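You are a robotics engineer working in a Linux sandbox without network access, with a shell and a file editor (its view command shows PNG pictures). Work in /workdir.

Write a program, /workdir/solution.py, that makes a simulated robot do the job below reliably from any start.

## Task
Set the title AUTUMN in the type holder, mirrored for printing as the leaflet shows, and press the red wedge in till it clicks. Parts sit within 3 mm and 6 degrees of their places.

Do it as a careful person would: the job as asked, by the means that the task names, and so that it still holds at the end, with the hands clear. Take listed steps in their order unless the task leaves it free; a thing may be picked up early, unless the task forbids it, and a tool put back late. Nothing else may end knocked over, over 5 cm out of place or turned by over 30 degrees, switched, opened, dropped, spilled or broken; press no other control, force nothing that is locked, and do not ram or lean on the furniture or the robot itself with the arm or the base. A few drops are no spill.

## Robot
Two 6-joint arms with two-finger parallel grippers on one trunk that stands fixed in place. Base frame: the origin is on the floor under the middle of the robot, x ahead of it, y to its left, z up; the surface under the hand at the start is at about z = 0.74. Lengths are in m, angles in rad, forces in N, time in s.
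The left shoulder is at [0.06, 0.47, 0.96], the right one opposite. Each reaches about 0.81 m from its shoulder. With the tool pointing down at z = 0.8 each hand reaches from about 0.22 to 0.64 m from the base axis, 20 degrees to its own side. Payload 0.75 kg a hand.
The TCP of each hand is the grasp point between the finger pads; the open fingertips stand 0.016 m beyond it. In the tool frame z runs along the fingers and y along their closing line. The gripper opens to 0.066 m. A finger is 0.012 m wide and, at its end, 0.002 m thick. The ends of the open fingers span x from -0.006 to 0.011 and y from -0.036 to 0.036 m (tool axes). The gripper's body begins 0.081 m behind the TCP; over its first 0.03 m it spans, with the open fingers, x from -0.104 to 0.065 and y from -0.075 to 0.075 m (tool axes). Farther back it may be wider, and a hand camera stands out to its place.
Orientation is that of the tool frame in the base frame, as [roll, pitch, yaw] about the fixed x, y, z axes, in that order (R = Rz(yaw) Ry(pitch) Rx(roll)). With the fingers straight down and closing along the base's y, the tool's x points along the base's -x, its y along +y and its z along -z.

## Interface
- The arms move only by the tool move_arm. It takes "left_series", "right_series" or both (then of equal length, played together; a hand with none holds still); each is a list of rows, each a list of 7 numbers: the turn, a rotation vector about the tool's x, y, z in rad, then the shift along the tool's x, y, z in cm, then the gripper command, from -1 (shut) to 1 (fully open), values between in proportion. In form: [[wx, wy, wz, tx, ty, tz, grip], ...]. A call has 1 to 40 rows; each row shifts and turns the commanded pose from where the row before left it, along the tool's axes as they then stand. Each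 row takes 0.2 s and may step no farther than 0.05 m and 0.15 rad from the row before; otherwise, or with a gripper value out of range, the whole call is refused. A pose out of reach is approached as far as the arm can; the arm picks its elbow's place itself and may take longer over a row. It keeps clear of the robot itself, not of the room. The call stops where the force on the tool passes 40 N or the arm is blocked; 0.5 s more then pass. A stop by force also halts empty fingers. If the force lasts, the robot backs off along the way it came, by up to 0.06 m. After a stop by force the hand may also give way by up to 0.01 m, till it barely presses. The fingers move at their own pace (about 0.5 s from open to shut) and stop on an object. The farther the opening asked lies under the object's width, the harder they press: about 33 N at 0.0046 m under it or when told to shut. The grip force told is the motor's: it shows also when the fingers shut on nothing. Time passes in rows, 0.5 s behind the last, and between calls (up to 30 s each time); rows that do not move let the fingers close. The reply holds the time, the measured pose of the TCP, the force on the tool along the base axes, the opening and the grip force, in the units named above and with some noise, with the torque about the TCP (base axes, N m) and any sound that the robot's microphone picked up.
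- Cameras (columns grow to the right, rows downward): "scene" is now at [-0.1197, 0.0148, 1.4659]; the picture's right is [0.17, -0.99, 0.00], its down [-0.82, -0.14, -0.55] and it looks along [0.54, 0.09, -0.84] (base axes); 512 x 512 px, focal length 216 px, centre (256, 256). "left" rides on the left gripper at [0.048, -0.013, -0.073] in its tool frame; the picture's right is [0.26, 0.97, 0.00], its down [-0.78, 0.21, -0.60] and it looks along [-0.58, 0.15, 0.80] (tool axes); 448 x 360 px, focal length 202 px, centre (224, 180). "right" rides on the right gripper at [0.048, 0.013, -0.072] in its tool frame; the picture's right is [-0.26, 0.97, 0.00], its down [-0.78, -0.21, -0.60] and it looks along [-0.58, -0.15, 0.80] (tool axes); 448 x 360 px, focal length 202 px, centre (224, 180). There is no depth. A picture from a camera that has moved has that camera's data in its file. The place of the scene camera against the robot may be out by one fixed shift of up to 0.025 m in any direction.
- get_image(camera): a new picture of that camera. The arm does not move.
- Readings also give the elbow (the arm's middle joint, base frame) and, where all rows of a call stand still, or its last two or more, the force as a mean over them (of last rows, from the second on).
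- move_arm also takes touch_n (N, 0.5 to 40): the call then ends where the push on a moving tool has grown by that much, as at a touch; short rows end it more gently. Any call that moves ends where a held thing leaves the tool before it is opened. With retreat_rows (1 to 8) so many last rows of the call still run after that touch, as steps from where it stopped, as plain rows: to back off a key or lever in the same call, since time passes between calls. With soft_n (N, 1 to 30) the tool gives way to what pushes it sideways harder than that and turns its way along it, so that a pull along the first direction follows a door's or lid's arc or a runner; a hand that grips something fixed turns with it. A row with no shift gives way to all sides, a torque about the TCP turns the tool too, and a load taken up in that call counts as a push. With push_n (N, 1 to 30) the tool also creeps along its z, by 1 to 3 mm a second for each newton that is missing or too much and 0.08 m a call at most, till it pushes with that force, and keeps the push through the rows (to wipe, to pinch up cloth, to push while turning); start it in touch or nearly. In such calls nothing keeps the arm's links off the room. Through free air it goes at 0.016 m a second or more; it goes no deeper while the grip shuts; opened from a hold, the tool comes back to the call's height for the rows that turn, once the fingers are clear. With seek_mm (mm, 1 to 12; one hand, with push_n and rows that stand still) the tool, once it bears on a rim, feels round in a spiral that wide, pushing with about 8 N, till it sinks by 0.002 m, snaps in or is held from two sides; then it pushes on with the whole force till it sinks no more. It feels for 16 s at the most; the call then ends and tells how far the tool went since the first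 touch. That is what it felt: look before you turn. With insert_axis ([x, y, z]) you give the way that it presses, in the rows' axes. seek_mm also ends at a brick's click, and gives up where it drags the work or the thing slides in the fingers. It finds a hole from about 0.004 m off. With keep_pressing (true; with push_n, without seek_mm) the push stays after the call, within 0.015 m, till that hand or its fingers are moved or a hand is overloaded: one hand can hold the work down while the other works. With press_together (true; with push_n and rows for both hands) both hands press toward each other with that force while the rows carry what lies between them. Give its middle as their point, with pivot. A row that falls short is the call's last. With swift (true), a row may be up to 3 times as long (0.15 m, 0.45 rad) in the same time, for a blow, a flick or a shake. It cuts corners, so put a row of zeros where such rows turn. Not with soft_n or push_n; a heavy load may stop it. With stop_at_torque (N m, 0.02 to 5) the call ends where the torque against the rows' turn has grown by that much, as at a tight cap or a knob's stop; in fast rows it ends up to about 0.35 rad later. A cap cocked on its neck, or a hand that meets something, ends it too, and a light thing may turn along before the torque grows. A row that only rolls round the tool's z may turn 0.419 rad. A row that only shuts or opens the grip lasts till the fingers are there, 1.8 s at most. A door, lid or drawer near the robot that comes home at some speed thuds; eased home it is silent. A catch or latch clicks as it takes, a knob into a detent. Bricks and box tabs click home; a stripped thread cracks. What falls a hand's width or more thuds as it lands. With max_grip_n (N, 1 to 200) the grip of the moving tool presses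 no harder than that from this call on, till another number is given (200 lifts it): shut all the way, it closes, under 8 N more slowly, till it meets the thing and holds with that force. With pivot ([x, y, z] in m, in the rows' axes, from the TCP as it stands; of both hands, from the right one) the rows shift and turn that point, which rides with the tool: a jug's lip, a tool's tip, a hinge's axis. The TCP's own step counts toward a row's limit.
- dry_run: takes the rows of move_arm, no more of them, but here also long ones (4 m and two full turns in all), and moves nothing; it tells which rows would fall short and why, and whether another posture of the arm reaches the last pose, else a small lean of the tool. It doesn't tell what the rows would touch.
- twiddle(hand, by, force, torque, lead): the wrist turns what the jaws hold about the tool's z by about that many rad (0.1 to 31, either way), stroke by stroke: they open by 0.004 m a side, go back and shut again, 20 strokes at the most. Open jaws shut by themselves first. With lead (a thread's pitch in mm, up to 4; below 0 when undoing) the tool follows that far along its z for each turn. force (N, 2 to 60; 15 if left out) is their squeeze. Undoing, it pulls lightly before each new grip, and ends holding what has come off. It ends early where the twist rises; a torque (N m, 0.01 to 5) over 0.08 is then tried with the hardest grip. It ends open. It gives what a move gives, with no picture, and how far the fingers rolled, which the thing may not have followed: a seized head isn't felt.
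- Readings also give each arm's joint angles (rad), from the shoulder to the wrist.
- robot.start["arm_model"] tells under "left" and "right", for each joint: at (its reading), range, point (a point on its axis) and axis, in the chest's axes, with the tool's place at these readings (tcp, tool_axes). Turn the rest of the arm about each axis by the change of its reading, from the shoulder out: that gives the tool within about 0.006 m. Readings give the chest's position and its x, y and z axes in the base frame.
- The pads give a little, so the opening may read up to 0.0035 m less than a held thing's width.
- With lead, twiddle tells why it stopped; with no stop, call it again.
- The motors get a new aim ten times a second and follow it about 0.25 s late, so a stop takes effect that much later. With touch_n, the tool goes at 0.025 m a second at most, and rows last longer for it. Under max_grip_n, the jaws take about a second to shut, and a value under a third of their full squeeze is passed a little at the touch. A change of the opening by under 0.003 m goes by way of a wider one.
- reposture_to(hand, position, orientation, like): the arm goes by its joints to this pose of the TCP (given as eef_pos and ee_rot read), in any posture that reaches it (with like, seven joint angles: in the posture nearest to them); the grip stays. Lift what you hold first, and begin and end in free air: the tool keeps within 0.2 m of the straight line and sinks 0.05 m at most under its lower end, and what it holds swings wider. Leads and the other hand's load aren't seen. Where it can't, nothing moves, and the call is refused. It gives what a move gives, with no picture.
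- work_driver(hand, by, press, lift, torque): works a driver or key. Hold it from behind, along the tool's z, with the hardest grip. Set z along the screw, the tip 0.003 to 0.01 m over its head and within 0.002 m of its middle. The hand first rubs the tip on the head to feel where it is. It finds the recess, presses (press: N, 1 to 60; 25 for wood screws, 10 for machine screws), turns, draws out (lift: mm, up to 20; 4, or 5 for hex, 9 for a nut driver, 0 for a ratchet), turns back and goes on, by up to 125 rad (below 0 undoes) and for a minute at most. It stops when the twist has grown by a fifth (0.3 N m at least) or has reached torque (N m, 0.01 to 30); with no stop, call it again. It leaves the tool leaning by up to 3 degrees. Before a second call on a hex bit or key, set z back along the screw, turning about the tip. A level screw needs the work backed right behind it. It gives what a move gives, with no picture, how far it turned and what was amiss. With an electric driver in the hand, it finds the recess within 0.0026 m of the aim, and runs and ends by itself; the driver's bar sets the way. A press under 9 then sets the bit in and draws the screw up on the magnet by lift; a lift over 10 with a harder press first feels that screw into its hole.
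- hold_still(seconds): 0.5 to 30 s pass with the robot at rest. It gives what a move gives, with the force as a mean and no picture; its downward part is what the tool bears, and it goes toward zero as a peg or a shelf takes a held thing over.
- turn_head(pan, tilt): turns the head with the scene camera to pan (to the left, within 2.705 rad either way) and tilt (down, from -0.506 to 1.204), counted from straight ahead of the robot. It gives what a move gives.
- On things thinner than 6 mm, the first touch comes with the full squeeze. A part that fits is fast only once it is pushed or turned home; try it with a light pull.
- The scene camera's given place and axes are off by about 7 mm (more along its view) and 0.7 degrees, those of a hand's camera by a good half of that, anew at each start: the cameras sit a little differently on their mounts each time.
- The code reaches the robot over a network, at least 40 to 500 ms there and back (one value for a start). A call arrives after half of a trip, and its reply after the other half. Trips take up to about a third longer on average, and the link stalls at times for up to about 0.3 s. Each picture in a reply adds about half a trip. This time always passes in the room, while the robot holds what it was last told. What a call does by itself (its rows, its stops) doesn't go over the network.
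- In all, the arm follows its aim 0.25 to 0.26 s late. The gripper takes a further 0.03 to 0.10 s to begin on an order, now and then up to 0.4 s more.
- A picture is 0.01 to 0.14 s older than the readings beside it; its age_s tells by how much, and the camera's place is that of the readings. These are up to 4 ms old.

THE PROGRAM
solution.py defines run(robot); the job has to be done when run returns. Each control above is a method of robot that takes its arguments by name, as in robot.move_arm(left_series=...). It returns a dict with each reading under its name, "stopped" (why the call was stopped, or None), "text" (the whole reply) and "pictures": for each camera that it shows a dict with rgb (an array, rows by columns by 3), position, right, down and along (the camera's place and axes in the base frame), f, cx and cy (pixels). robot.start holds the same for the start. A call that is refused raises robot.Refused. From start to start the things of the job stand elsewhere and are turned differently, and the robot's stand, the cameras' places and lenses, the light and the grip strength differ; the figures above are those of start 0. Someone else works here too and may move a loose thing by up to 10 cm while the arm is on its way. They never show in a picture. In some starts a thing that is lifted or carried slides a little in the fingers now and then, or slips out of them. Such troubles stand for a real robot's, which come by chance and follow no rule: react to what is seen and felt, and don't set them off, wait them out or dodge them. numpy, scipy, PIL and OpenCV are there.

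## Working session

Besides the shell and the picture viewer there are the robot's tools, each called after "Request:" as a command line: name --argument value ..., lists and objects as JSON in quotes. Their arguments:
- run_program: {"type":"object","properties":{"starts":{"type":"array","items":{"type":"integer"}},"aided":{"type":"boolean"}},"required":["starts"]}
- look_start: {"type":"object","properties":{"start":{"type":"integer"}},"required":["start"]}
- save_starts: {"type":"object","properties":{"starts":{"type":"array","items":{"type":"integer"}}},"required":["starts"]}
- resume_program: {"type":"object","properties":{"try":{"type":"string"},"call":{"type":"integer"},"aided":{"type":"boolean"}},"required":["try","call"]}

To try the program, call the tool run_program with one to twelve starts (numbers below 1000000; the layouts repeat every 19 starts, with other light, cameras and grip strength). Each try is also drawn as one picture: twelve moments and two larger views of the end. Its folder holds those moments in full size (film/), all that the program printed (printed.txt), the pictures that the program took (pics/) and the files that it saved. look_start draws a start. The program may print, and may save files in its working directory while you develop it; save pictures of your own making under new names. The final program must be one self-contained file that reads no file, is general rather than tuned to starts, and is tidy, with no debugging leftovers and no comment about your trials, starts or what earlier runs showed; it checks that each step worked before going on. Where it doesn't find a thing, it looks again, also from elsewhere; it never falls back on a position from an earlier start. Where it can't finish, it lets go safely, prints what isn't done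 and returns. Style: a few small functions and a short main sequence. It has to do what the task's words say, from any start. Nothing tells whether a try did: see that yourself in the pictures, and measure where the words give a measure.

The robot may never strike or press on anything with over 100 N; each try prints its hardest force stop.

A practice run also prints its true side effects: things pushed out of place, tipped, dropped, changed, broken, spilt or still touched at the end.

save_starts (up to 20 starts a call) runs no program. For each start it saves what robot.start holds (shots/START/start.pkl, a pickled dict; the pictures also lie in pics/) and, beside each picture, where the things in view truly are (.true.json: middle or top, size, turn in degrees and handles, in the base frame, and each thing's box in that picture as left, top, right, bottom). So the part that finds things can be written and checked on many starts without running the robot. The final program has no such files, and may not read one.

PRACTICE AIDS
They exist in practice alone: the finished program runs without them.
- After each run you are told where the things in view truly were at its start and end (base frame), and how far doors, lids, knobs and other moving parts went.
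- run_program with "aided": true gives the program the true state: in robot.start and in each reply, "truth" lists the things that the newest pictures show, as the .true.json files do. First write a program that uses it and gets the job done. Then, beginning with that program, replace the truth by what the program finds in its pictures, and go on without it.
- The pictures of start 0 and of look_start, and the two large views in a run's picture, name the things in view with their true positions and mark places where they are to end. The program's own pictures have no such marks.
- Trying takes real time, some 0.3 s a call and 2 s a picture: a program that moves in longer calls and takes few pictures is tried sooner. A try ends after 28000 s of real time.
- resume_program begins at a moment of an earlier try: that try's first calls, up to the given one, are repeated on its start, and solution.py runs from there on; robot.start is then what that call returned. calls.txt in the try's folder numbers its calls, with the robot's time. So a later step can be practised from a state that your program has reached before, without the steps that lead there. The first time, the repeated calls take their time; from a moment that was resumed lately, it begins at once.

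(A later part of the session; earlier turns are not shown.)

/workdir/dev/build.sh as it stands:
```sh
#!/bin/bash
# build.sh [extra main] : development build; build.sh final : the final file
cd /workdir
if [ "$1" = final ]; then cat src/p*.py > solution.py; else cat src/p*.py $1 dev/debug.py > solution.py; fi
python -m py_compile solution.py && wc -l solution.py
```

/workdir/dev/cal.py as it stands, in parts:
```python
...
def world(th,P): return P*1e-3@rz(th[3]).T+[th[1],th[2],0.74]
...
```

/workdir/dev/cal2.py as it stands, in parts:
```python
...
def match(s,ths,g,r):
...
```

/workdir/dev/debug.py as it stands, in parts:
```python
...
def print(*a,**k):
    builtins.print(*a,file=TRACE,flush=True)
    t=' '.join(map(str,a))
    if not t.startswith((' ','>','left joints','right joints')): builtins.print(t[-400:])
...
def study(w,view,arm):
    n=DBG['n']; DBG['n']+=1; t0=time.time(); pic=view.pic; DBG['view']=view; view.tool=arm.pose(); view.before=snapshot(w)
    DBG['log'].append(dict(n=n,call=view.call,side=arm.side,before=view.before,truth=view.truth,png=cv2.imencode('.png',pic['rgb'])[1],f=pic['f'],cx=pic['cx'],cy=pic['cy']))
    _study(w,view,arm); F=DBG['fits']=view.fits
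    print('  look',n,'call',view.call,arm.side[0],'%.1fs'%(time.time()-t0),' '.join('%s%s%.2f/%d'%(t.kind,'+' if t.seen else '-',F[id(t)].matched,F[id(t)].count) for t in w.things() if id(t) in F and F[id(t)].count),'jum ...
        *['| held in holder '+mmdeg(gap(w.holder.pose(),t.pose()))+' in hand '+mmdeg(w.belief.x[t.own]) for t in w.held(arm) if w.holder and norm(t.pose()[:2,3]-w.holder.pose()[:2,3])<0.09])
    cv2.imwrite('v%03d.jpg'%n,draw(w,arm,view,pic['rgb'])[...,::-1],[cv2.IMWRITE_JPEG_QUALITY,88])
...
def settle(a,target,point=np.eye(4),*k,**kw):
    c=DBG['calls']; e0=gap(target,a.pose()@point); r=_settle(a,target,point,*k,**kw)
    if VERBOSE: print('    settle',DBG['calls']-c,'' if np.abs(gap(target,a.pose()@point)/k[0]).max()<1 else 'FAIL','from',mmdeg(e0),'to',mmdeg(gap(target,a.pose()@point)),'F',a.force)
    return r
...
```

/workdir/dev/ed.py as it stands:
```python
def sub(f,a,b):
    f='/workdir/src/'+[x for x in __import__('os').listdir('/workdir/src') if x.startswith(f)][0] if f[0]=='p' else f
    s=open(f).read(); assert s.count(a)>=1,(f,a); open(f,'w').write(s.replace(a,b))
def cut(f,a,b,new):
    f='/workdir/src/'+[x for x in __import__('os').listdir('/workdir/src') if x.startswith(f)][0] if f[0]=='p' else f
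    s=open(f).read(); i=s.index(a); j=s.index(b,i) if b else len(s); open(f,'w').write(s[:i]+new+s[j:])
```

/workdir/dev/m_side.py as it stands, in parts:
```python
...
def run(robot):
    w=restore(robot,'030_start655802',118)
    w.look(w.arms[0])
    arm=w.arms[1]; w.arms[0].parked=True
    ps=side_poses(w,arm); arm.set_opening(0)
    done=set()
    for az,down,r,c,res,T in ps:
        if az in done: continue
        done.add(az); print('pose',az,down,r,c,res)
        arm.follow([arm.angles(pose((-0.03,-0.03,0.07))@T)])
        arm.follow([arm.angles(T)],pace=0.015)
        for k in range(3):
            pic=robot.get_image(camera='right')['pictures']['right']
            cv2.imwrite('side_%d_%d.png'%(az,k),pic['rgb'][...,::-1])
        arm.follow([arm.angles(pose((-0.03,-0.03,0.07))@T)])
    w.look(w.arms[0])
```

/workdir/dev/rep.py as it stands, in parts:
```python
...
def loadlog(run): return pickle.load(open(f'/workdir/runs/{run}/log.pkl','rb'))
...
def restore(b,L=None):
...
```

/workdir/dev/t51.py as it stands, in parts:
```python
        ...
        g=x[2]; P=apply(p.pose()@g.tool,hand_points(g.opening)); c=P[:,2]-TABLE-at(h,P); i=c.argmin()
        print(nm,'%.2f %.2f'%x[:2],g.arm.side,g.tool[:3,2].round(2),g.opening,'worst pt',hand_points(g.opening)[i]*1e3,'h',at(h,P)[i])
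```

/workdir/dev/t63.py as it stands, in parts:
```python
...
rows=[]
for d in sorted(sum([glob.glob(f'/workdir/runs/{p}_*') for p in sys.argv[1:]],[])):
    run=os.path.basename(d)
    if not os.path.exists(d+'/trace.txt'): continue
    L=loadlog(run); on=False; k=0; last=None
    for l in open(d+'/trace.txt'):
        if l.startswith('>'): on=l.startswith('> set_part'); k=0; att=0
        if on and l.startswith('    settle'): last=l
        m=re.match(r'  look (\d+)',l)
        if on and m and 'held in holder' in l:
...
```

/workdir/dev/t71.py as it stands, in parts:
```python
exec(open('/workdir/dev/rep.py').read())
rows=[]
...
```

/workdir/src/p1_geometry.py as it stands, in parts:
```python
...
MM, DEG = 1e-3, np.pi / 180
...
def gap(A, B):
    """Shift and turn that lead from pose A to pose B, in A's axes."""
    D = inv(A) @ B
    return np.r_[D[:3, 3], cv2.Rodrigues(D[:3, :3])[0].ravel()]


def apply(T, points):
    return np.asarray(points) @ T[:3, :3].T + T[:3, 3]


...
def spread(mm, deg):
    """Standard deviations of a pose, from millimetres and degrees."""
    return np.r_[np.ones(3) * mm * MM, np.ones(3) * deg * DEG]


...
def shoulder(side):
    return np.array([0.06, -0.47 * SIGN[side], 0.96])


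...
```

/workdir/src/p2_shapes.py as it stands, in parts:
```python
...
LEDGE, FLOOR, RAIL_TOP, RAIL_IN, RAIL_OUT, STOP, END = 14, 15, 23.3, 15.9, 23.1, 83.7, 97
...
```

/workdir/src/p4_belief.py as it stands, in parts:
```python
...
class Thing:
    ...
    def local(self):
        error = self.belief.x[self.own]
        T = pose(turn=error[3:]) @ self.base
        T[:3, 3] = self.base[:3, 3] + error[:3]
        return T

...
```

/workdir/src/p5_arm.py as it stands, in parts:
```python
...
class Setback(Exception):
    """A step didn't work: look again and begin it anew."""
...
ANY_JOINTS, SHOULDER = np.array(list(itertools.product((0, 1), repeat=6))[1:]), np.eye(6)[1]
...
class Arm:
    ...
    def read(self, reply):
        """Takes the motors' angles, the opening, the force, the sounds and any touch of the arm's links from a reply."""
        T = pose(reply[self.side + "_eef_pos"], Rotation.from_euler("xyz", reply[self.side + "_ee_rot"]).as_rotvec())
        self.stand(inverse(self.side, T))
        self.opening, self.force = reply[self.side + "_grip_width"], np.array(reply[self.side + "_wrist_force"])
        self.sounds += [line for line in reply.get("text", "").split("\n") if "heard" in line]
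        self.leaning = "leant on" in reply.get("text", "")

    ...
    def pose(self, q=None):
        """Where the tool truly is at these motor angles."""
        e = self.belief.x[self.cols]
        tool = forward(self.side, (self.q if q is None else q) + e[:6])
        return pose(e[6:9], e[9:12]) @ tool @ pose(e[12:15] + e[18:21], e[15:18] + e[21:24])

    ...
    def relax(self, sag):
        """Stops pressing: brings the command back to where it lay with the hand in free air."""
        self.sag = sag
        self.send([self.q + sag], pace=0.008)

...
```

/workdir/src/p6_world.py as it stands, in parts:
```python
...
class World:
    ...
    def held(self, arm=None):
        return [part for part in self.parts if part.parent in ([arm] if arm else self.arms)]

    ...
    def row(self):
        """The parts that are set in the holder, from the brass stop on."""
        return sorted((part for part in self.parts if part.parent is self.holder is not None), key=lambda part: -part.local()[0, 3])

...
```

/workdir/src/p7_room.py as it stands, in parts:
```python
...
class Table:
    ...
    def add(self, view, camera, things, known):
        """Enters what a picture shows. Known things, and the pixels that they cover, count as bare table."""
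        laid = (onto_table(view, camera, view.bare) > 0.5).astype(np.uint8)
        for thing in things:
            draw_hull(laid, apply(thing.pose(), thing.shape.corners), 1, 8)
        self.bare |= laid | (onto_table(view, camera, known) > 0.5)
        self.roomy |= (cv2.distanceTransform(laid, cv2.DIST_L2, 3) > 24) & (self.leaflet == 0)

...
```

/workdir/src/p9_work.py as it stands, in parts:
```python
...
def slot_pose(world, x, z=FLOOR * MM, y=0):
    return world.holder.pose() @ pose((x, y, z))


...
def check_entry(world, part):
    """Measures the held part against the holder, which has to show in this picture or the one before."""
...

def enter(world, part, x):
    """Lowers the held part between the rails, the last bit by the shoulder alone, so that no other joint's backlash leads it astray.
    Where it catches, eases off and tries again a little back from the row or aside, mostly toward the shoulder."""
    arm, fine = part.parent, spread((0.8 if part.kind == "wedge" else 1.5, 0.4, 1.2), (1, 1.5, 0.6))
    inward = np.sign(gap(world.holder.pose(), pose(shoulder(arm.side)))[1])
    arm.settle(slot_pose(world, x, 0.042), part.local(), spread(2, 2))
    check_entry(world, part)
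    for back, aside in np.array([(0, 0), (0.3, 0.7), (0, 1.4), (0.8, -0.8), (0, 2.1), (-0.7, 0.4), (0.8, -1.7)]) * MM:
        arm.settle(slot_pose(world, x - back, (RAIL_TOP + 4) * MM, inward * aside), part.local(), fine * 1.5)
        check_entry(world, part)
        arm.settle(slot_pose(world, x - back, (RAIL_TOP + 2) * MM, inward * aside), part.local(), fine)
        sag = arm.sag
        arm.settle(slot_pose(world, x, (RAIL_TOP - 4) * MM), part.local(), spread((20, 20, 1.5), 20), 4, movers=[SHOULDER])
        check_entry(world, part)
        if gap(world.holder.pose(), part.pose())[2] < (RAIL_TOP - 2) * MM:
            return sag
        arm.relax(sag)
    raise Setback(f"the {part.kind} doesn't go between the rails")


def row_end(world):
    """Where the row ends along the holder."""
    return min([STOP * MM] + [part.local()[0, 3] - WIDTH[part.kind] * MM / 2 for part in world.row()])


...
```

```bash
cd /workdir; cat > dev/t72.py <<'EOF'
# entry attempts: y before and after the descent (outward +), believed and true
exec(open('/workdir/dev/rep.py').read())
import re,glob,os
rows=[]
for d in sorted(sum([glob.glob(f'/workdir/runs/{p}_*') for p in sys.argv[1:]],[])):
    run=os.path.basename(d)
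    if run=='030_start655802': continue
    L=loadlog(run); on=False; k=0; S=[]
    for l in open(d+'/trace.txt'):
        if l.startswith('>'): on=l.startswith('> set_part'); k=0; att=0
        if on and l.startswith('    settle'): S.append([float(a) for a in l.split(' to [')[1].split(']')[0].split()])
        m=re.match(r'  look (\d+)',l)
        if on and m and 'held in holder' in l:
            k+=1
            v=[float(a) for a in l.split('held in holder')[-1].split(']')[0].replace('[','').split()]
            if k>=3 and k%2==1 and v[2]<27.5:
                e=L['log'][int(m[1])]; w=restore(e['before']); p=w.held()[0]
                sh=apply(inv(w.holder.pose()),shoulder(e['side'])); out=-np.sign(sh[1])
                rows.append((run[4:],p.kind[0],e['side'][0],att,S[-2][1]*out,S[-1][1]*out,v[1]*out,v[2],v[2]<21.3,abs(sh[1]),norm(sh[:2]))); att+=1
for r in rows:
    if not r[8] or r[3]: print(r[:4],'miss before %.1f after %.1f seen %.1f z %.1f'%r[4:8],r[8],'%.2f %.2f'%r[9:])
A=np.array([r[4:] for r in rows if r[3]==0],float); print(len(A),'first ok',A[:,4].mean())
print('before',np.percentile(A[:,0],[5,25,50,75,95]).round(1),'drift',np.percentile(A[:,1]-A[:,0],[5,25,50,75,95]).round(1),'seen',np.percentile(A[:,2],[5,25,50,75,95]).round(1))
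EOF
python dev/t72.py 030 032
```

```text
('start2006', 'w', 'l', 0) miss before 0.4 after 3.5 seen 3.6 z 22.7 False 0.38 0.62
('start2006', 'w', 'l', 1) miss before 0.1 after -1.4 seen -1.3 z 19.9 True 0.38 0.62
('start2019', 'U', 'l', 0) miss before 1.9 after 2.2 seen 2.0 z 23.4 False 0.46 0.62
('start2019', 'U', 'l', 1) miss before -0.3 after -0.9 seen -0.9 z 18.1 True 0.46 0.62
('start2019', 'N', 'l', 0) miss before 0.2 after 1.2 seen 1.2 z 22.2 False 0.46 0.62
('start2019', 'N', 'l', 1) miss before 0.4 after -1.6 seen -1.3 z 18.6 True 0.46 0.62
('start2025', 'A', 'l', 0) miss before 1.5 after 2.2 seen 2.0 z 22.1 False 0.38 0.62
('start2025', 'A', 'l', 1) miss before 0.1 after -2.3 seen -2.3 z 22.7 False 0.38 0.62
('start2025', 'A', 'l', 2) miss before 0.4 after -1.4 seen -1.2 z 18.2 True 0.38 0.62
('start2025', 'U', 'l', 0) miss before 0.9 after 2.1 seen 2.0 z 21.8 False 0.38 0.62
('start2025', 'U', 'l', 1) miss before 0.0 after -1.5 seen -1.5 z 17.7 True 0.38 0.62
('start1022', 'w', 'r', 0) miss before -0.3 after 0.2 seen 0.4 z 22.8 False 0.47 0.58
('start1022', 'w', 'r', 1) miss before 0.1 after -1.0 seen -1.2 z 23.1 False 0.47 0.58
('start1022', 'w', 'r', 2) miss before -0.3 after -1.0 seen -1.5 z 23.3 False 0.47 0.58
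('start1022', 'w', 'r', 3) miss before 0.1 after 0.4 seen 0.4 z 19.6 True 0.47 0.58
('start18998', 'U', 'r', 0) miss before -0.9 after -2.2 seen -1.8 z 23.3 False 0.45 0.64
('start18998', 'U', 'r', 1) miss before 0.3 after -1.1 seen -1.0 z 22.7 False 0.45 0.64
('start18998', 'U', 'r', 2) miss before 0.2 after -2.1 seen -2.0 z 22.9 False 0.46 0.64
('start18998', 'U', 'r', 3) miss before -0.3 after -0.1 seen 0.3 z 17.9 True 0.46 0.64
('start2003', 'N', 'r', 0) miss before -0.5 after -0.5 seen -0.2 z 22.0 False 0.35 0.55
('start2003', 'N', 'r', 1) miss before -0.3 after -1.4 seen -1.5 z 23.0 False 0.35 0.55
('start2003', 'N', 'r', 2) miss before 0.3 after -1.0 seen -1.1 z 23.0 False 0.35 0.55
('start2003', 'N', 'r', 3) miss before 0.3 after 0.9 seen 0.6 z 20.6 True 0.35 0.55
('start655802', 'U', 'r', 0) miss before -0.2 after -1.3 seen -1.3 z 22.4 False 0.45 0.64
('start655802', 'U', 'r', 1) miss before -0.3 after -2.2 seen -2.2 z 22.6 False 0.45 0.64
('start655802', 'U', 'r', 2) miss before 0.0 after -1.9 seen -1.9 z 22.2 False 0.45 0.64
('start655802', 'U', 'r', 3) miss before 0.2 after 0.0 seen -0.0 z 20.0 True 0.45 0.64
77 first ok 0.8831168831168831
before [-0.8 -0.3  0.   0.3  1. ] drift [-1.4 -0.7 -0.4  0.   0.7] seen [-1.3 -0.6 -0.3 -0.2  1.4]
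```

```bash
cd /workdir; python - <<'EOF'
exec(open('dev/ed.py').read())
cut('p9','def enter(world, part, x):','def row_end','''def enter(world, part, x):
    """Lowers the held part between the rails, the last bit by the shoulder alone, so that no other joint's backlash leads it astray.
    Where it catches, eases off and tries again, a step away from the nearer rail and at times a little back from the row."""
    arm, aside, fine = part.parent, 0, spread((0.8 if part.kind == "wedge" else 1.5, 0.4, 1.2), (1, 1.5, 0.6))
    arm.settle(slot_pose(world, x, 0.042), part.local(), spread(2, 2))
    check_entry(world, part)
    for back, step in np.array([(0, 0.8), (0.3, 0.6), (0, 0.9), (0.8, 1.2), (0, 1.5), (-0.7, 1.5), (0.8, 0)]) * MM:
        arm.settle(slot_pose(world, x - back, (RAIL_TOP + 4) * MM, aside), part.local(), fine * 1.5)
        check_entry(world, part)
        arm.settle(slot_pose(world, x - back, (RAIL_TOP + 2) * MM, aside), part.local(), fine)
        sag = arm.sag
        arm.settle(slot_pose(world, x, (RAIL_TOP - 4) * MM), part.local(), spread((20, 20, 1.5), 20), 4, movers=[SHOULDER])
        check_entry(world, part)
        _, y, z = gap(world.holder.pose(), part.pose())[:3]
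        if z < (RAIL_TOP - 2) * MM:
            return sag
        arm.relax(sag)
        aside -= step * np.sign(y)
    raise Setback(f"the {part.kind} doesn't go between the rails")


''')
EOF
grep -n "shoulder(" src/*.py; dev/build.sh
python - <<'EOF'
import numpy as np
rng=np.random.default_rng(77)
used=set()
for b in range(6):
    out=[]
    while len(out)<12:
        n=int(rng.integers(3000,999999))
        if n%19 not in [o%19 for o in out] and (len(used)==19 or n%19 not in used):
            out.append(n); used.add(n%19)
            if len(used)==19: used=set()
    print(out,[o%19 for o in out])
EOF
```

```text
src/p1_geometry.py:76:def shoulder(side):
src/p1_geometry.py:82:    elbow = pose(shoulder(side), (0, 0, s * q[0])) @ pitch(q[1] + CRANK) @ pose((0, 0, UPPER_ARM), (0, q[2] - CRANK, 0))
src/p1_geometry.py:88:    s, wrist = SIGN[side], T[:3, 3] - HAND * T[:3, 2] - shoulder(side)
1691 solution.py
[62610, 786573, 635806, 552517, 796036, 968491, 320733, 359525, 328531, 801895, 189868, 375503] [5, 11, 9, 16, 12, 4, 13, 7, 2, 0, 1, 6]
[971150, 675505, 453792, 206924, 44147, 550239, 755638, 78622, 394555, 37119, 690884, 208665] [3, 17, 15, 14, 10, 18, 8, 0, 1, 12, 6, 7]
[55920, 938060, 270558, 436364, 671780, 720609, 974347, 642202, 109616, 85856, 981306, 446148] [3, 11, 17, 10, 16, 15, 8, 2, 5, 14, 13, 9]
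[921352, 502815, 818259, 603742, 152716, 649536, 862874, 972173, 261513, 512797, 625901, 119826] [4, 18, 5, 17, 13, 2, 8, 0, 16, 6, 3, 12]
[689595, 39806, 371913, 951325, 757788, 819252, 684859, 798911, 238180, 865311, 244763, 842367] [9, 1, 7, 14, 11, 10, 4, 18, 15, 13, 5, 2]
[214847, 798940, 534797, 52846, 285326, 304240, 123639, 351064, 968160, 775265, 140275, 80133] [14, 9, 4, 7, 3, 12, 6, 1, 15, 8, 17, 10]
```

Request:
run_program --starts '[62610,786573,635806,552517,796036,968491,320733,359525,328531,801895,189868,375503]' --aided true

```text
start 62610: the program ran to its end; ended at 982 s after 383 calls; force stops 0; side effects: none; picture: runs/034_start62610/film.png
truly, at the start (base frame, m): type holder middle [0.523, 0.05, 0.753], turned -91.0 degrees; letter-a type block middle [0.428, 0.189, 0.752], turned -151.0 degrees; letter-u type block middle [0.489, -0.243, 0.752], turned -170.0 degrees; letter-t type block middle [0.493, -0.092, 0.752], turned 85.0 degrees; letter-u type block middle [0.378, 0.127, 0.752], turned 122.0 degrees; letter-m type block middle [0.461, -0.145, 0.752], turned 72.0 degrees; letter-n type block middle [0.359, 0.05, 0.752], turned 85.0 degrees; locking wedge middle [0.547, -0.09, 0.75], turned -103.0 degrees; stove pillar middle [0.396, -0.331, 0.773], turned -90.0 degrees; stove pillar middle [0.396, -0.377, 0.773], turned -90.0 degrees; letter-w type block middle [0.376, -0.017, 0.752], turned -86.0 degrees; letter-v type block middle [0.431, 0.045, 0.752], turned -95.0 degrees; stove pillar middle [0.396, -0.423, 0.773], turned -90.0 degrees; pillar rack middle [0.396, -0.4, 0.746], turned -90.0 degrees; seal handle middle [0.396, -0.469, 0.777], turned -90.0 degrees; tealight middle [0.536, -0.375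, 0.747], turned -90.0 degrees
truly, at the end (base frame, m): type holder middle [0.523, 0.05, 0.753], turned -91.0 degrees; letter-a type block middle [0.522, -0.02, 0.766], turned -91.0 degrees; letter-u type block middle [0.522, 0.048, 0.766], turned -91.0 degrees; letter-t type block middle [0.523, 0.026, 0.766], turned -91.0 degrees; letter-u type block middle [0.522, 0.004, 0.766], turned -91.0 degrees; letter-m type block middle [0.523, 0.075, 0.766], turned -91.0 degrees; letter-n type block middle [0.523, 0.104, 0.766], turned -91.0 degrees; locking wedge middle [0.524, 0.126, 0.764], turned 89.0 degrees; stove pillar middle [0.396, -0.377, 0.773], turned -90.0 degrees; stove pillar middle [0.396, -0.331, 0.773], turned -90.0 degrees; stove pillar middle [0.396, -0.423, 0.773], turned -90.0 degrees; seal handle middle [0.396, -0.469, 0.777], turned -90.0 degrees; pillar rack middle [0.396, -0.4, 0.746], turned -90.0 degrees; tealight middle [0.536, -0.375, 0.747], turned -90.0 degrees; sealing set board middle [0.516, -0.525, 0.747], turned -90.0 degrees; melting spoon middle [0.376, -0.664, 0.748], turned -90.0 degrees
truly, parts that move: door lever turns from 0 (shut) to 40 (open) degrees: -0 at the start, -0 to -0 on the way, -0 at the end
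fingers left call 9 [1.2 2.4 2.1 -0.2 0.2 0.3] measured
fingers right call 18 [-6.1 0.8 1.8 -0.1 -0.2 0.2] measured
!! call 373 ['heard: snap']
AUTUMN is set and the wedge has clicked in.
latched True row AUTUMNw done: calls 383 looks 81 real 1352s

start 786573: the program ran to its end; ended at 770 s after 340 calls; force stops 0; side effects: none; picture: runs/034_start786573/film.png
truly, at the start (base frame, m): type holder middle [0.519, 0.04, 0.753], turned -81.0 degrees; letter-a type block middle [0.407, 0.096, 0.752], turned -2.0 degrees; letter-u type block middle [0.419, -0.094, 0.752], turned 70.0 degrees; letter-t type block middle [0.375, -0.154, 0.752], turned -62.0 degrees; letter-u type block middle [0.506, -0.099, 0.752], turned -162.0 degrees; letter-m type block middle [0.368, -0.218, 0.752], turned -142.0 degrees; letter-n type block middle [0.429, 0.146, 0.752], turned 32.0 degrees; locking wedge middle [0.354, -0.105, 0.75], turned 95.0 degrees; letter-w type block middle [0.376, -0.017, 0.752], turned -86.0 degrees; stove pillar middle [0.396, -0.331, 0.773], turned -90.0 degrees; letter-v type block middle [0.431, 0.045, 0.752], turned -95.0 degrees; stove pillar middle [0.396, -0.377, 0.773], turned -90.0 degrees; pillar rack middle [0.396, -0.4, 0.746], turned -90.0 degrees; stove pillar middle [0.396, -0.423, 0.773], turned -90.0 degrees; seal handle middle [0.396, -0.469, 0.777], turned -90.0 degrees; tealight middle [0.536, -0.375, 0.747], turned -90.0 degrees
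truly, at the end (base frame, m): type holder middle [0.519, 0.04, 0.753], turned -81.0 degrees; letter-a type block middle [0.531, -0.029, 0.766], turned -81.0 degrees; letter-u type block middle [0.527, -0.006, 0.766], turned -81.0 degrees; letter-t type block middle [0.524, 0.016, 0.766], turned -81.0 degrees; letter-u type block middle [0.52, 0.038, 0.766], turned -81.0 degrees; letter-m type block middle [0.515, 0.064, 0.766], turned -81.0 degrees; letter-n type block middle [0.51, 0.093, 0.766], turned -81.0 degrees; locking wedge middle [0.507, 0.115, 0.764], turned 99.0 degrees; stove pillar middle [0.396, -0.377, 0.773], turned -90.0 degrees; stove pillar middle [0.396, -0.331, 0.773], turned -90.0 degrees; stove pillar middle [0.396, -0.423, 0.773], turned -90.0 degrees; seal handle middle [0.396, -0.469, 0.777], turned -90.0 degrees; pillar rack middle [0.396, -0.4, 0.746], turned -90.0 degrees; square seal head middle [0.411, -0.55, 0.75], turned -78.0 degrees; tealight middle [0.536, -0.375, 0.747], turned -90.0 degrees; sealing set board middle [0.516, -0.525, 0.747], turned -90.0 degrees
truly, parts that move: door lever turns from 0 (shut) to 40 (open) degrees: -0 at the start, -0 to -0 on the way, -0 at the end
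fingers left call 9 [-1.2 -1.1 2.1 0.1 -0.2 0.5] measured
fingers right call 18 [3.5 1.0 -8.1 -0.1 0.1 -0.4] measured
!! call 330 ['heard: snap']
AUTUMN is set and the wedge has clicked in.
latched True row AUTUMNw done: calls 340 looks 75 real 1062s

start 635806: the program ran to its end; ended at 630 s after 331 calls; force stops 0; side effects: none; picture: runs/034_start635806/film.png
truly, at the start (base frame, m): type holder middle [0.476, 0.063, 0.753], turned -76.0 degrees; letter-a type block middle [0.381, 0.027, 0.752], turned -50.0 degrees; letter-u type block middle [0.306, -0.113, 0.752], turned -17.0 degrees; letter-t type block middle [0.411, -0.125, 0.752], turned -36.0 degrees; letter-u type block middle [0.441, 0.201, 0.752], turned 75.0 degrees; letter-m type block middle [0.461, -0.088, 0.752], turned -3.0 degrees; letter-n type block middle [0.379, 0.237, 0.752], turned -166.0 degrees; locking wedge middle [0.451, 0.263, 0.75], turned 173.0 degrees; door lever middle [0.606, 0.511, 1.021], turned to -0.0 degrees (shut 0.0, open 40.0); letter-v type block middle [0.381, 0.095, 0.752], turned -95.0 degrees; letter-w type block middle [0.326, 0.033, 0.752], turned -86.0 degrees; type leaflet middle [0.645, 0.055, 0.873], turned -90.0 degrees; stove pillar middle [0.346, -0.281, 0.773], turned -90.0 degrees; stove pillar middle [0.346, -0.327, 0.773], turned -90.0 degrees; stove pillar middle [0.346, -0.373, 0.773], turned -90.0 degrees; pillar rack middle [0.346, -0.35, 0.746], turned -90.0 degrees
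truly, at the end (base frame, m): type holder middle [0.476, 0.063, 0.753], turned -76.0 degrees; letter-a type block middle [0.494, -0.005, 0.766], turned -75.0 degrees; letter-u type block middle [0.477, 0.061, 0.766], turned -75.0 degrees; letter-t type block middle [0.482, 0.04, 0.766], turned -75.0 degrees; letter-u type block middle [0.488, 0.018, 0.766], turned -75.0 degrees; letter-m type block middle [0.47, 0.087, 0.766], turned -75.0 degrees; letter-n type block middle [0.462, 0.115, 0.766], turned -75.0 degrees; locking wedge middle [0.457, 0.137, 0.764], turned -75.0 degrees; seal handle middle [0.346, -0.419, 0.777], turned -90.0 degrees; stove pillar middle [0.346, -0.373, 0.773], turned -90.0 degrees; stove pillar middle [0.346, -0.327, 0.773], turned -90.0 degrees; stove pillar middle [0.346, -0.281, 0.773], turned -90.0 degrees; pillar rack middle [0.346, -0.35, 0.746], turned -90.0 degrees; square seal head middle [0.361, -0.5, 0.75], turned -78.0 degrees; tealight middle [0.486, -0.325, 0.747], turned -90.0 degrees; sealing set board middle [0.466, -0.475, 0.747], turned -90.0 degrees
truly, parts that move: door lever turns from 0 (shut) to 40 (open) degrees: -0 at the start, -0 to -0 on the way, -0 at the end
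fingers left call 9 [-3.3 3.4 -2.5 -0.2 -0.1 -0.0] measured
fingers right call 18 [-3.3 -0.2 3.0 -0.2 -0.2 0.0] measured
!! call 319 ['heard: snap']
AUTUMN is set and the wedge has clicked in.
latched True row AUTUMNw done: calls 331 looks 71 real 887s

start 552517: the program ran to its end; ended at 727 s after 352 calls; force stops 0; side effects: none; picture: runs/034_start552517/film.png
truly, at the start (base frame, m): type holder middle [0.507, 0.046, 0.753], turned -82.0 degrees; letter-a type block middle [0.509, -0.112, 0.752], turned -8.0 degrees; letter-u type block middle [0.546, -0.202, 0.752], turned -31.0 degrees; letter-t type block middle [0.399, 0.177, 0.752], turned 147.0 degrees; letter-u type block middle [0.411, -0.082, 0.752], turned -78.0 degrees; letter-m type block middle [0.436, -0.218, 0.752], turned 48.0 degrees; letter-n type block middle [0.53, 0.197, 0.752], turned -7.0 degrees; locking wedge middle [0.352, 0.058, 0.75], turned 64.0 degrees; letter-v type block middle [0.431, 0.045, 0.752], turned -95.0 degrees; letter-w type block middle [0.376, -0.017, 0.752], turned -86.0 degrees; stove pillar middle [0.396, -0.331, 0.773], turned -90.0 degrees; stove pillar middle [0.396, -0.377, 0.773], turned -90.0 degrees; door lever middle [0.656, 0.461, 1.021], turned to -0.0 degrees (shut 0.0, open 40.0); type leaflet middle [0.692, -0.009, 0.873], turned -88.0 degrees; stove pillar middle [0.396, -0.423, 0.773], turned -90.0 degrees; pillar rack middle [0.396, -0.4, 0.746], turned -90.0 degrees
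truly, at the end (base frame, m): type holder middle [0.507, 0.046, 0.753], turned -82.0 degrees; letter-a type block middle [0.517, -0.024, 0.766], turned -82.0 degrees; letter-u type block middle [0.508, 0.043, 0.766], turned -82.0 degrees; letter-t type block middle [0.511, 0.022, 0.766], turned -82.0 degrees; letter-u type block middle [0.514, 0.0, 0.766], turned -82.0 degrees; letter-m type block middle [0.504, 0.07, 0.766], turned -82.0 degrees; letter-n type block middle [0.5, 0.099, 0.766], turned -82.0 degrees; locking wedge middle [0.497, 0.121, 0.764], turned -82.0 degrees; stove pillar middle [0.396, -0.377, 0.773], turned -90.0 degrees; stove pillar middle [0.396, -0.331, 0.773], turned -90.0 degrees; stove pillar middle [0.396, -0.423, 0.773], turned -90.0 degrees; seal handle middle [0.396, -0.469, 0.777], turned -90.0 degrees; pillar rack middle [0.396, -0.4, 0.746], turned -90.0 degrees; tealight middle [0.536, -0.375, 0.747], turned -90.0 degrees; sealing set board middle [0.516, -0.525, 0.747], turned -90.0 degrees; melting spoon middle [0.376, -0.664, 0.748], turned -90.0 degrees
truly, parts that move: door lever turns from 0 (shut) to 40 (open) degrees: -0 at the start, -0 to -0 on the way, -0 at the end
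fingers left call 9 [-1.2 -0.2 1.2 0.0 -0.1 -0.0] measured
fingers right call 18 [-0.7 -5.2 1.7 0.3 -0.0 0.2] measured
Setback: the T isn't where it was.
!! call 344 ['heard: snap']
AUTUMN is set and the wedge has clicked in.
latched True row AUTUMNw done: calls 352 looks 83 real 999s

start 796036: the program ran to its end; ended at 547 s after 293 calls; force stops 0; side effects: none; picture: runs/034_start796036/film.png
truly, at the start (base frame, m): type holder middle [0.48, 0.098, 0.753], turned -95.0 degrees; letter-a type block middle [0.324, 0.2, 0.752], turned 65.0 degrees; letter-u type block middle [0.303, -0.101, 0.752], turned -32.0 degrees; letter-t type block middle [0.402, 0.01, 0.752], turned -142.0 degrees; letter-u type block middle [0.435, -0.223, 0.752], turned -16.0 degrees; letter-m type block middle [0.449, -0.158, 0.752], turned 115.0 degrees; letter-n type block middle [0.455, 0.246, 0.752], turned 82.0 degrees; locking wedge middle [0.336, 0.278, 0.75], turned 147.0 degrees; stove pillar middle [0.346, -0.281, 0.773], turned -90.0 degrees; letter-w type block middle [0.326, 0.033, 0.752], turned -86.0 degrees; stove pillar middle [0.346, -0.327, 0.773], turned -90.0 degrees; letter-v type block middle [0.381, 0.095, 0.752], turned -95.0 degrees; stove pillar middle [0.346, -0.373, 0.773], turned -90.0 degrees; pillar rack middle [0.346, -0.35, 0.746], turned -90.0 degrees; tealight middle [0.486, -0.325, 0.747], turned -90.0 degrees; seal handle middle [0.346, -0.419, 0.777], turned -90.0 degrees
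truly, at the end (base frame, m): type holder middle [0.48, 0.098, 0.753], turned -95.0 degrees; letter-a type block middle [0.474, 0.028, 0.766], turned -95.0 degrees; letter-u type block middle [0.476, 0.052, 0.766], turned -95.0 degrees; letter-t type block middle [0.478, 0.074, 0.766], turned -95.0 degrees; letter-u type block middle [0.48, 0.096, 0.766], turned -95.0 degrees; letter-m type block middle [0.482, 0.122, 0.766], turned -95.0 degrees; letter-n type block middle [0.485, 0.151, 0.766], turned -95.0 degrees; stove pillar middle [0.346, -0.373, 0.773], turned -90.0 degrees; stove pillar middle [0.346, -0.327, 0.773], turned -90.0 degrees; seal handle middle [0.346, -0.419, 0.777], turned -90.0 degrees; stove pillar middle [0.346, -0.281, 0.773], turned -90.0 degrees; pillar rack middle [0.346, -0.35, 0.746], turned -90.0 degrees; square seal head middle [0.361, -0.5, 0.75], turned -78.0 degrees; tealight middle [0.486, -0.325, 0.747], turned -90.0 degrees; sealing set board middle [0.466, -0.475, 0.747], turned -90.0 degrees; melting spoon middle [0.326, -0.614, 0.748], turned -90.0 degrees
truly, parts that move: door lever turns from 0 (shut) to 40 (open) degrees: -0 at the start, -0 to -0 on the way, -0 at the end
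fingers left call 9 [0.6 -3.3 2.4 -0.0 -0.0 0.1] measured
fingers right call 18 [-1.8 3.8 0.7 0.0 -0.2 0.1] measured
!! call 285 ['heard: snap']
AUTUMN is set and the wedge has clicked in.
latched True row AUTUMNw done: calls 293 looks 70 real 786s

start 968491: the program ran to its end; ended at 730 s after 335 calls; force stops 0; side effects: none; picture: runs/034_start968491/film.png
truly, at the start (base frame, m): type holder middle [0.488, 0.013, 0.753], turned -92.0 degrees; letter-a type block middle [0.46, 0.254, 0.752], turned -73.0 degrees; letter-u type block middle [0.373, -0.184, 0.752], turned 81.0 degrees; letter-t type block middle [0.295, 0.18, 0.752], turned 128.0 degrees; letter-u type block middle [0.41, -0.06, 0.752], turned -99.0 degrees; letter-m type block middle [0.47, 0.167, 0.752], turned 31.0 degrees; letter-n type block middle [0.401, 0.257, 0.752], turned -11.0 degrees; locking wedge middle [0.32, -0.064, 0.75], turned 62.0 degrees; stove pillar middle [0.346, -0.281, 0.773], turned -90.0 degrees; letter-v type block middle [0.381, 0.095, 0.752], turned -95.0 degrees; stove pillar middle [0.346, -0.327, 0.773], turned -90.0 degrees; letter-w type block middle [0.326, 0.033, 0.752], turned -86.0 degrees; tealight middle [0.486, -0.325, 0.747], turned -90.0 degrees; stove pillar middle [0.346, -0.373, 0.773], turned -90.0 degrees; pillar rack middle [0.346, -0.35, 0.746], turned -90.0 degrees; seal handle middle [0.346, -0.419, 0.777], turned -90.0 degrees
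truly, at the end (base frame, m): type holder middle [0.488, 0.013, 0.753], turned -92.0 degrees; letter-a type block middle [0.486, -0.058, 0.766], turned -92.0 degrees; letter-u type block middle [0.488, 0.01, 0.766], turned -92.0 degrees; letter-t type block middle [0.487, -0.012, 0.766], turned -92.0 degrees; letter-u type block middle [0.486, -0.034, 0.766], turned -92.0 degrees; letter-m type block middle [0.488, 0.037, 0.766], turned -92.0 degrees; letter-n type block middle [0.49, 0.067, 0.766], turned -92.0 degrees; locking wedge middle [0.49, 0.088, 0.764], turned -92.0 degrees; seal handle middle [0.346, -0.419, 0.777], turned -90.0 degrees; stove pillar middle [0.346, -0.373, 0.773], turned -90.0 degrees; stove pillar middle [0.346, -0.327, 0.773], turned -90.0 degrees; stove pillar middle [0.346, -0.281, 0.773], turned -90.0 degrees; pillar rack middle [0.346, -0.35, 0.746], turned -90.0 degrees; square seal head middle [0.361, -0.5, 0.75], turned -78.0 degrees; tealight middle [0.486, -0.325, 0.747], turned -90.0 degrees; sealing set board middle [0.466, -0.475, 0.747], turned -90.0 degrees
fingers left call 9 [-5.2 5.4 4.7 -0.0 0.0 -0.1] measured
fingers right call 18 [-2.6 2.0 -5.6 -0.1 -0.1 0.3] measured
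Setback: the wedge isn't where it was.
!! call 327 ['heard: snap']
AUTUMN is set and the wedge has clicked in.
latched True row AUTUMNw done: calls 335 looks 79 real 985s

start 320733: the program ran to its end; ended at 547 s after 298 calls; force stops 0; side effects: none; picture: runs/034_start320733/film.png
truly, at the start (base frame, m): type holder middle [0.475, -0.003, 0.753], turned 72.0 degrees; letter-a type block middle [0.325, 0.179, 0.752], turned 103.0 degrees; letter-u type block middle [0.45, -0.168, 0.752], turned 151.0 degrees; letter-t type block middle [0.364, 0.126, 0.752], turned 51.0 degrees; letter-u type block middle [0.315, 0.072, 0.752], turned 121.0 degrees; letter-m type block middle [0.45, -0.257, 0.752], turned 23.0 degrees; letter-n type block middle [0.43, 0.139, 0.752], turned 165.0 degrees; locking wedge middle [0.363, -0.167, 0.75], turned 161.0 degrees; letter-w type block middle [0.326, -0.067, 0.752], turned -86.0 degrees; letter-v type block middle [0.381, -0.005, 0.752], turned -95.0 degrees; stove pillar middle [0.346, -0.381, 0.773], turned -90.0 degrees; type leaflet middle [0.645, -0.045, 0.873], turned -90.0 degrees
truly, at the end (base frame, m): type holder middle [0.475, -0.003, 0.753], turned 72.0 degrees; letter-a type block middle [0.497, 0.064, 0.766], turned 72.0 degrees; letter-u type block middle [0.476, -0.001, 0.766], turned 72.0 degrees; letter-t type block middle [0.482, 0.021, 0.766], turned 72.0 degrees; letter-u type block middle [0.49, 0.041, 0.766], turned 72.0 degrees; letter-m type block middle [0.468, -0.026, 0.766], turned 72.0 degrees; letter-n type block middle [0.458, -0.054, 0.766], turned 72.0 degrees; locking wedge middle [0.452, -0.075, 0.764], turned 72.0 degrees; stove pillar middle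 [0.346, -0.381, 0.773], turned -90.0 degrees; stove pillar middle [0.346, -0.427, 0.773], turned -90.0 degrees; stove pillar middle [0.346, -0.473, 0.773], turned -90.0 degrees; pillar rack middle [0.346, -0.45, 0.746], turned -90.0 degrees; seal handle middle [0.346, -0.519, 0.777], turned -90.0 degrees; tealight middle [0.486, -0.425, 0.747], turned -90.0 degrees; square seal head middle [0.361, -0.6, 0.75], turned -78.0 degrees; door lever middle [0.606, 0.412, 1.021], turned to -0.0 degrees (shut 0.0, open 40.0)
truly, parts that move: door lever turns from 0 (shut) to 40 (open) degrees: -0 at the start, -0 to -0 on the way, -0 at the end
fingers left call 9 [-0.8 2.2 -3.3 -0.0 -0.1 0.2] measured
fingers right call 18 [-1.1 0.7 7.3 -0.0 -0.0 -0.4] measured
!! call 290 ['heard: snap']
AUTUMN is set and the wedge has clicked in.
latched True row AUTUMNw done: calls 298 looks 66 real 769s

start 359525: the program ran to its end; ended at 535 s after 310 calls; force stops 0; side effects: none; picture: runs/034_start359525/film.png
truly, at the start (base frame, m): type holder middle [0.477, 0.039, 0.753], turned -103.0 degrees; letter-a type block middle [0.296, 0.1, 0.752], turned -161.0 degrees; letter-u type block middle [0.474, -0.196, 0.752], turned -35.0 degrees; letter-t type block middle [0.472, -0.12, 0.752], turned -102.0 degrees; letter-u type block middle [0.36, -0.105, 0.752], turned 43.0 degrees; letter-m type block middle [0.304, -0.043, 0.752], turned -38.0 degrees; letter-n type block middle [0.379, 0.023, 0.752], turned -48.0 degrees; locking wedge middle [0.442, 0.193, 0.75], turned -93.0 degrees; stove pillar middle [0.346, -0.281, 0.773], turned -90.0 degrees; stove pillar middle [0.346, -0.327, 0.773], turned -90.0 degrees; stove pillar middle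 [0.346, -0.373, 0.773], turned -90.0 degrees; pillar rack middle [0.346, -0.35, 0.746], turned -90.0 degrees; seal handle middle [0.346, -0.419, 0.777], turned -90.0 degrees; letter-v type block middle [0.381, 0.095, 0.752], turned -95.0 degrees; tealight middle [0.486, -0.325, 0.747], turned -90.0 degrees; letter-w type block middle [0.326, 0.033, 0.752], turned -86.0 degrees
truly, at the end (base frame, m): type holder middle [0.477, 0.039, 0.753], turned -103.0 degrees; letter-a type block middle [0.461, -0.029, 0.766], turned -103.0 degrees; letter-u type block middle [0.476, 0.037, 0.766], turned -103.0 degrees; letter-t type block middle [0.471, 0.016, 0.766], turned -103.0 degrees; letter-u type block middle [0.466, -0.006, 0.766], turned -103.0 degrees; letter-m type block middle [0.482, 0.063, 0.766], turned -103.0 degrees; letter-n type block middle [0.489, 0.092, 0.766], turned -103.0 degrees; locking wedge middle [0.494, 0.113, 0.764], turned 78.0 degrees; seal handle middle [0.346, -0.419, 0.777], turned -90.0 degrees; stove pillar middle [0.346, -0.373, 0.773], turned -90.0 degrees; stove pillar middle [0.346, -0.327, 0.773], turned -90.0 degrees; stove pillar middle [0.346, -0.281, 0.773], turned -90.0 degrees; pillar rack middle [0.346, -0.35, 0.746], turned -90.0 degrees; square seal head middle [0.361, -0.5, 0.75], turned -78.0 degrees; tealight middle [0.486, -0.325, 0.747], turned -90.0 degrees; sealing set board middle [0.466, -0.475, 0.747], turned -90.0 degrees
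fingers left call 9 [-3.0 5.2 -0.1 -0.2 -0.2 0.1] measured
fingers right call 18 [-1.3 1.1 -5.3 0.1 -0.1 0.0] measured
!! call 302 ['heard: snap']
AUTUMN is set and the wedge has clicked in.
latched True row AUTUMNw done: calls 310 looks 66 real 774s

start 328531: the program ran to its end; ended at 809 s after 347 calls; force stops 0; side effects: none; picture: runs/034_start328531/film.png
truly, at the start (base frame, m): type holder middle [0.534, -0.026, 0.753], turned -95.0 degrees; letter-a type block middle [0.504, 0.121, 0.752], turned -136.0 degrees; letter-u type block middle [0.342, -0.11, 0.752], turned -156.0 degrees; letter-t type block middle [0.502, -0.275, 0.752], turned -94.0 degrees; letter-u type block middle [0.416, 0.146, 0.752], turned -80.0 degrees; letter-m type block middle [0.416, -0.191, 0.752], turned 70.0 degrees; letter-n type block middle [0.41, -0.115, 0.752], turned -139.0 degrees; locking wedge middle [0.48, 0.177, 0.75], turned 81.0 degrees; letter-v type block middle [0.431, 0.045, 0.752], turned -95.0 degrees; stove pillar middle [0.396, -0.331, 0.773], turned -90.0 degrees; letter-w type block middle [0.376, -0.017, 0.752], turned -86.0 degrees; stove pillar middle [0.396, -0.377, 0.773], turned -90.0 degrees; stove pillar middle [0.396, -0.423, 0.773], turned -90.0 degrees; pillar rack middle [0.396, -0.4, 0.746], turned -90.0 degrees; seal handle middle [0.396, -0.469, 0.777], turned -90.0 degrees; tealight middle [0.536, -0.375, 0.747], turned -90.0 degrees
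truly, at the end (base frame, m): type holder middle [0.534, -0.026, 0.753], turned -95.0 degrees; letter-a type block middle [0.527, -0.096, 0.766], turned -95.0 degrees; letter-u type block middle [0.529, -0.072, 0.766], turned -95.0 degrees; letter-t type block middle [0.532, -0.051, 0.766], turned -95.0 degrees; letter-u type block middle [0.533, -0.029, 0.766], turned -95.0 degrees; letter-m type block middle [0.536, -0.001, 0.766], turned -95.0 degrees; letter-n type block middle [0.539, 0.028, 0.766], turned -96.0 degrees; locking wedge middle [0.541, 0.049, 0.764], turned 84.0 degrees; stove pillar middle [0.396, -0.377, 0.773], turned -90.0 degrees; stove pillar middle [0.396, -0.331, 0.773], turned -90.0 degrees; stove pillar middle [0.396, -0.423, 0.773], turned -90.0 degrees; seal handle middle [0.396, -0.469, 0.777], turned -90.0 degrees; pillar rack middle [0.396, -0.4, 0.746], turned -90.0 degrees; square seal head middle [0.411, -0.55, 0.75], turned -78.0 degrees; tealight middle [0.536, -0.375, 0.747], turned -90.0 degrees; sealing set board middle [0.516, -0.525, 0.747], turned -90.0 degrees
truly, parts that move: door lever turns from 0 (shut) to 40 (open) degrees: -0 at the start, -0 to -0 on the way, -0 at the end
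fingers left call 9 [-2.2 1.7 -4.2 -0.1 -0.1 -0.2] measured
fingers right call 18 [0.2 0.8 3.9 -0.1 0.1 0.0] measured
Setback: the U isn't where it was.
!! call 339 ['heard: snap']
AUTUMN is set and the wedge has clicked in.
latched True row AUTUMNw done: calls 347 looks 82 real 1079s

start 801895: the program ran to its end; ended at 720 s after 357 calls; force stops 0; side effects: none; picture: runs/034_start801895/film.png
truly, at the start (base frame, m): type holder middle [0.494, -0.007, 0.753], turned -90.0 degrees; letter-a type block middle [0.45, 0.27, 0.752], turned 141.0 degrees; letter-u type block middle [0.356, -0.21, 0.752], turned -26.0 degrees; letter-t type block middle [0.354, -0.146, 0.752], turned -127.0 degrees; letter-u type block middle [0.322, -0.03, 0.752], turned -39.0 degrees; letter-m type block middle [0.486, -0.167, 0.752], turned -175.0 degrees; letter-n type block middle [0.474, 0.183, 0.752], turned 28.0 degrees; locking wedge middle [0.312, 0.091, 0.75], turned 79.0 degrees; letter-v type block middle [0.381, 0.095, 0.752], turned -95.0 degrees; letter-w type block middle [0.326, 0.033, 0.752], turned -86.0 degrees; stove pillar middle [0.346, -0.281, 0.773], turned -90.0 degrees; stove pillar middle [0.346, -0.327, 0.773], turned -90.0 degrees; stove pillar middle [0.346, -0.373, 0.773], turned -90.0 degrees; pillar rack middle [0.346, -0.35, 0.746], turned -90.0 degrees; type leaflet middle [0.643, 0.063, 0.873], turned -91.0 degrees; seal handle middle [0.346, -0.419, 0.777], turned -90.0 degrees
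truly, at the end (base frame, m): type holder middle [0.494, -0.007, 0.753], turned -91.0 degrees; letter-a type block middle [0.493, -0.078, 0.766], turned -91.0 degrees; letter-u type block middle [0.494, -0.01, 0.766], turned -91.0 degrees; letter-t type block middle [0.493, -0.032, 0.766], turned -91.0 degrees; letter-u type block middle [0.493, -0.054, 0.766], turned -91.0 degrees; letter-m type block middle [0.494, 0.017, 0.766], turned -91.0 degrees; letter-n type block middle [0.494, 0.046, 0.766], turned -91.0 degrees; locking wedge middle [0.495, 0.068, 0.764], turned -90.0 degrees; seal handle middle [0.346, -0.419, 0.777], turned -90.0 degrees; stove pillar middle [0.346, -0.373, 0.773], turned -90.0 degrees; stove pillar middle [0.346, -0.327, 0.773], turned -90.0 degrees; stove pillar middle [0.346, -0.281, 0.773], turned -90.0 degrees; pillar rack middle [0.346, -0.35, 0.746], turned -90.0 degrees; square seal head middle [0.361, -0.5, 0.75], turned -78.0 degrees; tealight middle [0.486, -0.325, 0.747], turned -90.0 degrees; sealing set board middle [0.466, -0.475, 0.747], turned -90.0 degrees
truly, parts that move: door lever turns from 0 (shut) to 40 (open) degrees: -0 at the start, -0 to -0 on the way, -0 at the end
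fingers left call 9 [0.1 0.4 -1.8 -0.1 0.0 -0.1] measured
fingers right call 18 [1.2 2.9 -3.2 -0.1 -0.1 0.3] measured
!! call 351 ['heard: snap']
AUTUMN is set and the wedge has clicked in.
latched True row AUTUMNw done: calls 357 looks 74 real 997s

start 189868: the program ran to its end; ended at 475 s after 255 calls; force stops 0; side effects: none; picture: runs/034_start189868/film.png
truly, at the start (base frame, m): type holder middle [0.408, -0.037, 0.753], turned 89.0 degrees; letter-a type block middle [0.303, 0.131, 0.752], turned 41.0 degrees; letter-u type block middle [0.435, -0.222, 0.752], turned -142.0 degrees; letter-t type block middle [0.381, -0.194, 0.752], turned -102.0 degrees; letter-u type block middle [0.384, -0.268, 0.752], turned 23.0 degrees; letter-m type block middle [0.285, -0.203, 0.752], turned -161.0 degrees; letter-n type block middle [0.427, 0.131, 0.752], turned -122.0 degrees; locking wedge middle [0.333, 0.061, 0.75], turned -98.0 degrees; stove pillar middle [0.296, -0.381, 0.773], turned -90.0 degrees; tealight middle [0.436, -0.425, 0.747], turned -90.0 degrees; stove pillar middle [0.296, -0.427, 0.773], turned -90.0 degrees; letter-v type block middle [0.331, -0.005, 0.752], turned -95.0 degrees; stove pillar middle [0.296, -0.473, 0.773], turned -90.0 degrees; type leaflet middle [0.597, -0.126, 0.873], turned -89.0 degrees; letter-w type block middle [0.276, -0.067, 0.752], turned -86.0 degrees; pillar rack middle [0.296, -0.45, 0.746], turned -90.0 degrees
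truly, at the end (base frame, m): type holder middle [0.408, -0.037, 0.753], turned 89.0 degrees; letter-a type block middle [0.409, 0.034, 0.766], turned 89.0 degrees; letter-u type block middle [0.409, 0.01, 0.766], turned 89.0 degrees; letter-t type block middle [0.408, -0.012, 0.766], turned 89.0 degrees; letter-u type block middle [0.408, -0.034, 0.766], turned 89.0 degrees; letter-m type block middle [0.407, -0.061, 0.766], turned 89.0 degrees; letter-n type block middle [0.407, -0.09, 0.766], turned 89.0 degrees; locking wedge middle [0.407, -0.113, 0.764], turned -91.0 degrees; stove pillar middle [0.296, -0.381, 0.773], turned -90.0 degrees; stove pillar middle [0.296, -0.427, 0.773], turned -90.0 degrees; stove pillar middle [0.296, -0.473, 0.773], turned -90.0 degrees; pillar rack middle [0.296, -0.45, 0.746], turned -90.0 degrees; seal handle middle [0.296, -0.519, 0.777], turned -90.0 degrees; tealight middle [0.436, -0.425, 0.747], turned -90.0 degrees; door lever middle [0.556, 0.411, 1.021], turned to -0.0 degrees (shut 0.0, open 40.0); square seal head middle [0.311, -0.6, 0.75], turned -78.0 degrees
truly, parts that move: door lever turns from 0 (shut) to 40 (open) degrees: -0 at the start, -0 to -0 on the way, -0 at the end; door turns from 0 (shut) to 100 (open) degrees: 0 at the start, 0 to 0 on the way, 0 at the end
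fingers left call 9 [-2.4 2.3 2.6 -0.4 0.2 0.2] measured
fingers right call 18 [-0.1 5.0 11.3 -0.0 -0.3 0.3] measured
!! call 248 ['heard: snap']
AUTUMN is set and the wedge has clicked in.
latched True row AUTUMNw done: calls 255 looks 62 real 665s

start 375503: the program ran to its end; ended at 642 s after 295 calls; force stops 0; side effects: none; picture: runs/034_start375503/film.png
truly, at the start (base frame, m): type holder middle [0.444, 0.094, 0.753], turned -88.0 degrees; letter-a type block middle [0.341, 0.198, 0.752], turned 145.0 degrees; letter-u type block middle [0.329, 0.0, 0.752], turned 155.0 degrees; letter-t type block middle [0.424, -0.118, 0.752], turned 152.0 degrees; letter-u type block middle [0.499, 0.29, 0.752], turned 112.0 degrees; letter-m type block middle [0.351, -0.097, 0.752], turned 115.0 degrees; letter-n type block middle [0.37, 0.252, 0.752], turned 33.0 degrees; locking wedge middle [0.43, 0.243, 0.75], turned -152.0 degrees; letter-w type block middle [0.326, 0.083, 0.752], turned -86.0 degrees; letter-v type block middle [0.381, 0.145, 0.752], turned -95.0 degrees; stove pillar middle [0.346, -0.231, 0.773], turned -90.0 degrees; door lever middle [0.606, 0.561, 1.021], turned to -0.0 degrees (shut 0.0, open 40.0); type leaflet middle [0.627, 0.046, 0.873], turned -90.0 degrees; stove pillar middle [0.346, -0.277, 0.773], turned -90.0 degrees; pillar rack middle [0.346, -0.3, 0.746], turned -90.0 degrees; stove pillar middle [0.346, -0.323, 0.773], turned -90.0 degrees
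truly, at the end (base frame, m): type holder middle [0.444, 0.094, 0.753], turned -88.0 degrees; letter-a type block middle [0.446, 0.023, 0.766], turned -88.0 degrees; letter-u type block middle [0.446, 0.047, 0.766], turned -88.0 degrees; letter-t type block middle [0.445, 0.069, 0.766], turned -88.0 degrees; letter-u type block middle [0.444, 0.091, 0.766], turned -88.0 degrees; letter-m type block middle [0.443, 0.119, 0.766], turned -88.0 degrees; letter-n type block middle [0.442, 0.148, 0.766], turned -88.0 degrees; locking wedge middle [0.441, 0.17, 0.764], turned 92.0 degrees; seal handle middle [0.346, -0.369, 0.777], turned -90.0 degrees; stove pillar middle [0.346, -0.323, 0.773], turned -90.0 degrees; stove pillar middle [0.346, -0.277, 0.773], turned -90.0 degrees; pillar rack middle [0.346, -0.3, 0.746], turned -90.0 degrees; stove pillar middle [0.346, -0.231, 0.773], turned -90.0 degrees; square seal head middle [0.361, -0.45, 0.75], turned -78.0 degrees; melting spoon middle [0.326, -0.564, 0.748], turned -90.0 degrees; sealing set board middle [0.466, -0.425, 0.747], turned -90.0 degrees
truly, parts that move: door lever turns from 0 (shut) to 40 (open) degrees: -0 at the start, -0 to -0 on the way, -0 at the end
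fingers left call 9 [-1.5 4.9 -1.6 -0.3 -0.1 -0.3] measured
fingers right call 18 [2.5 -0.7 -9.5 0.0 -0.0 0.2] measured
Setback: the wedge isn't where it was.
!! call 286 ['heard: snap']
AUTUMN is set and the wedge has clicked in.
latched True row AUTUMNw done: calls 295 looks 73 real 908s
```

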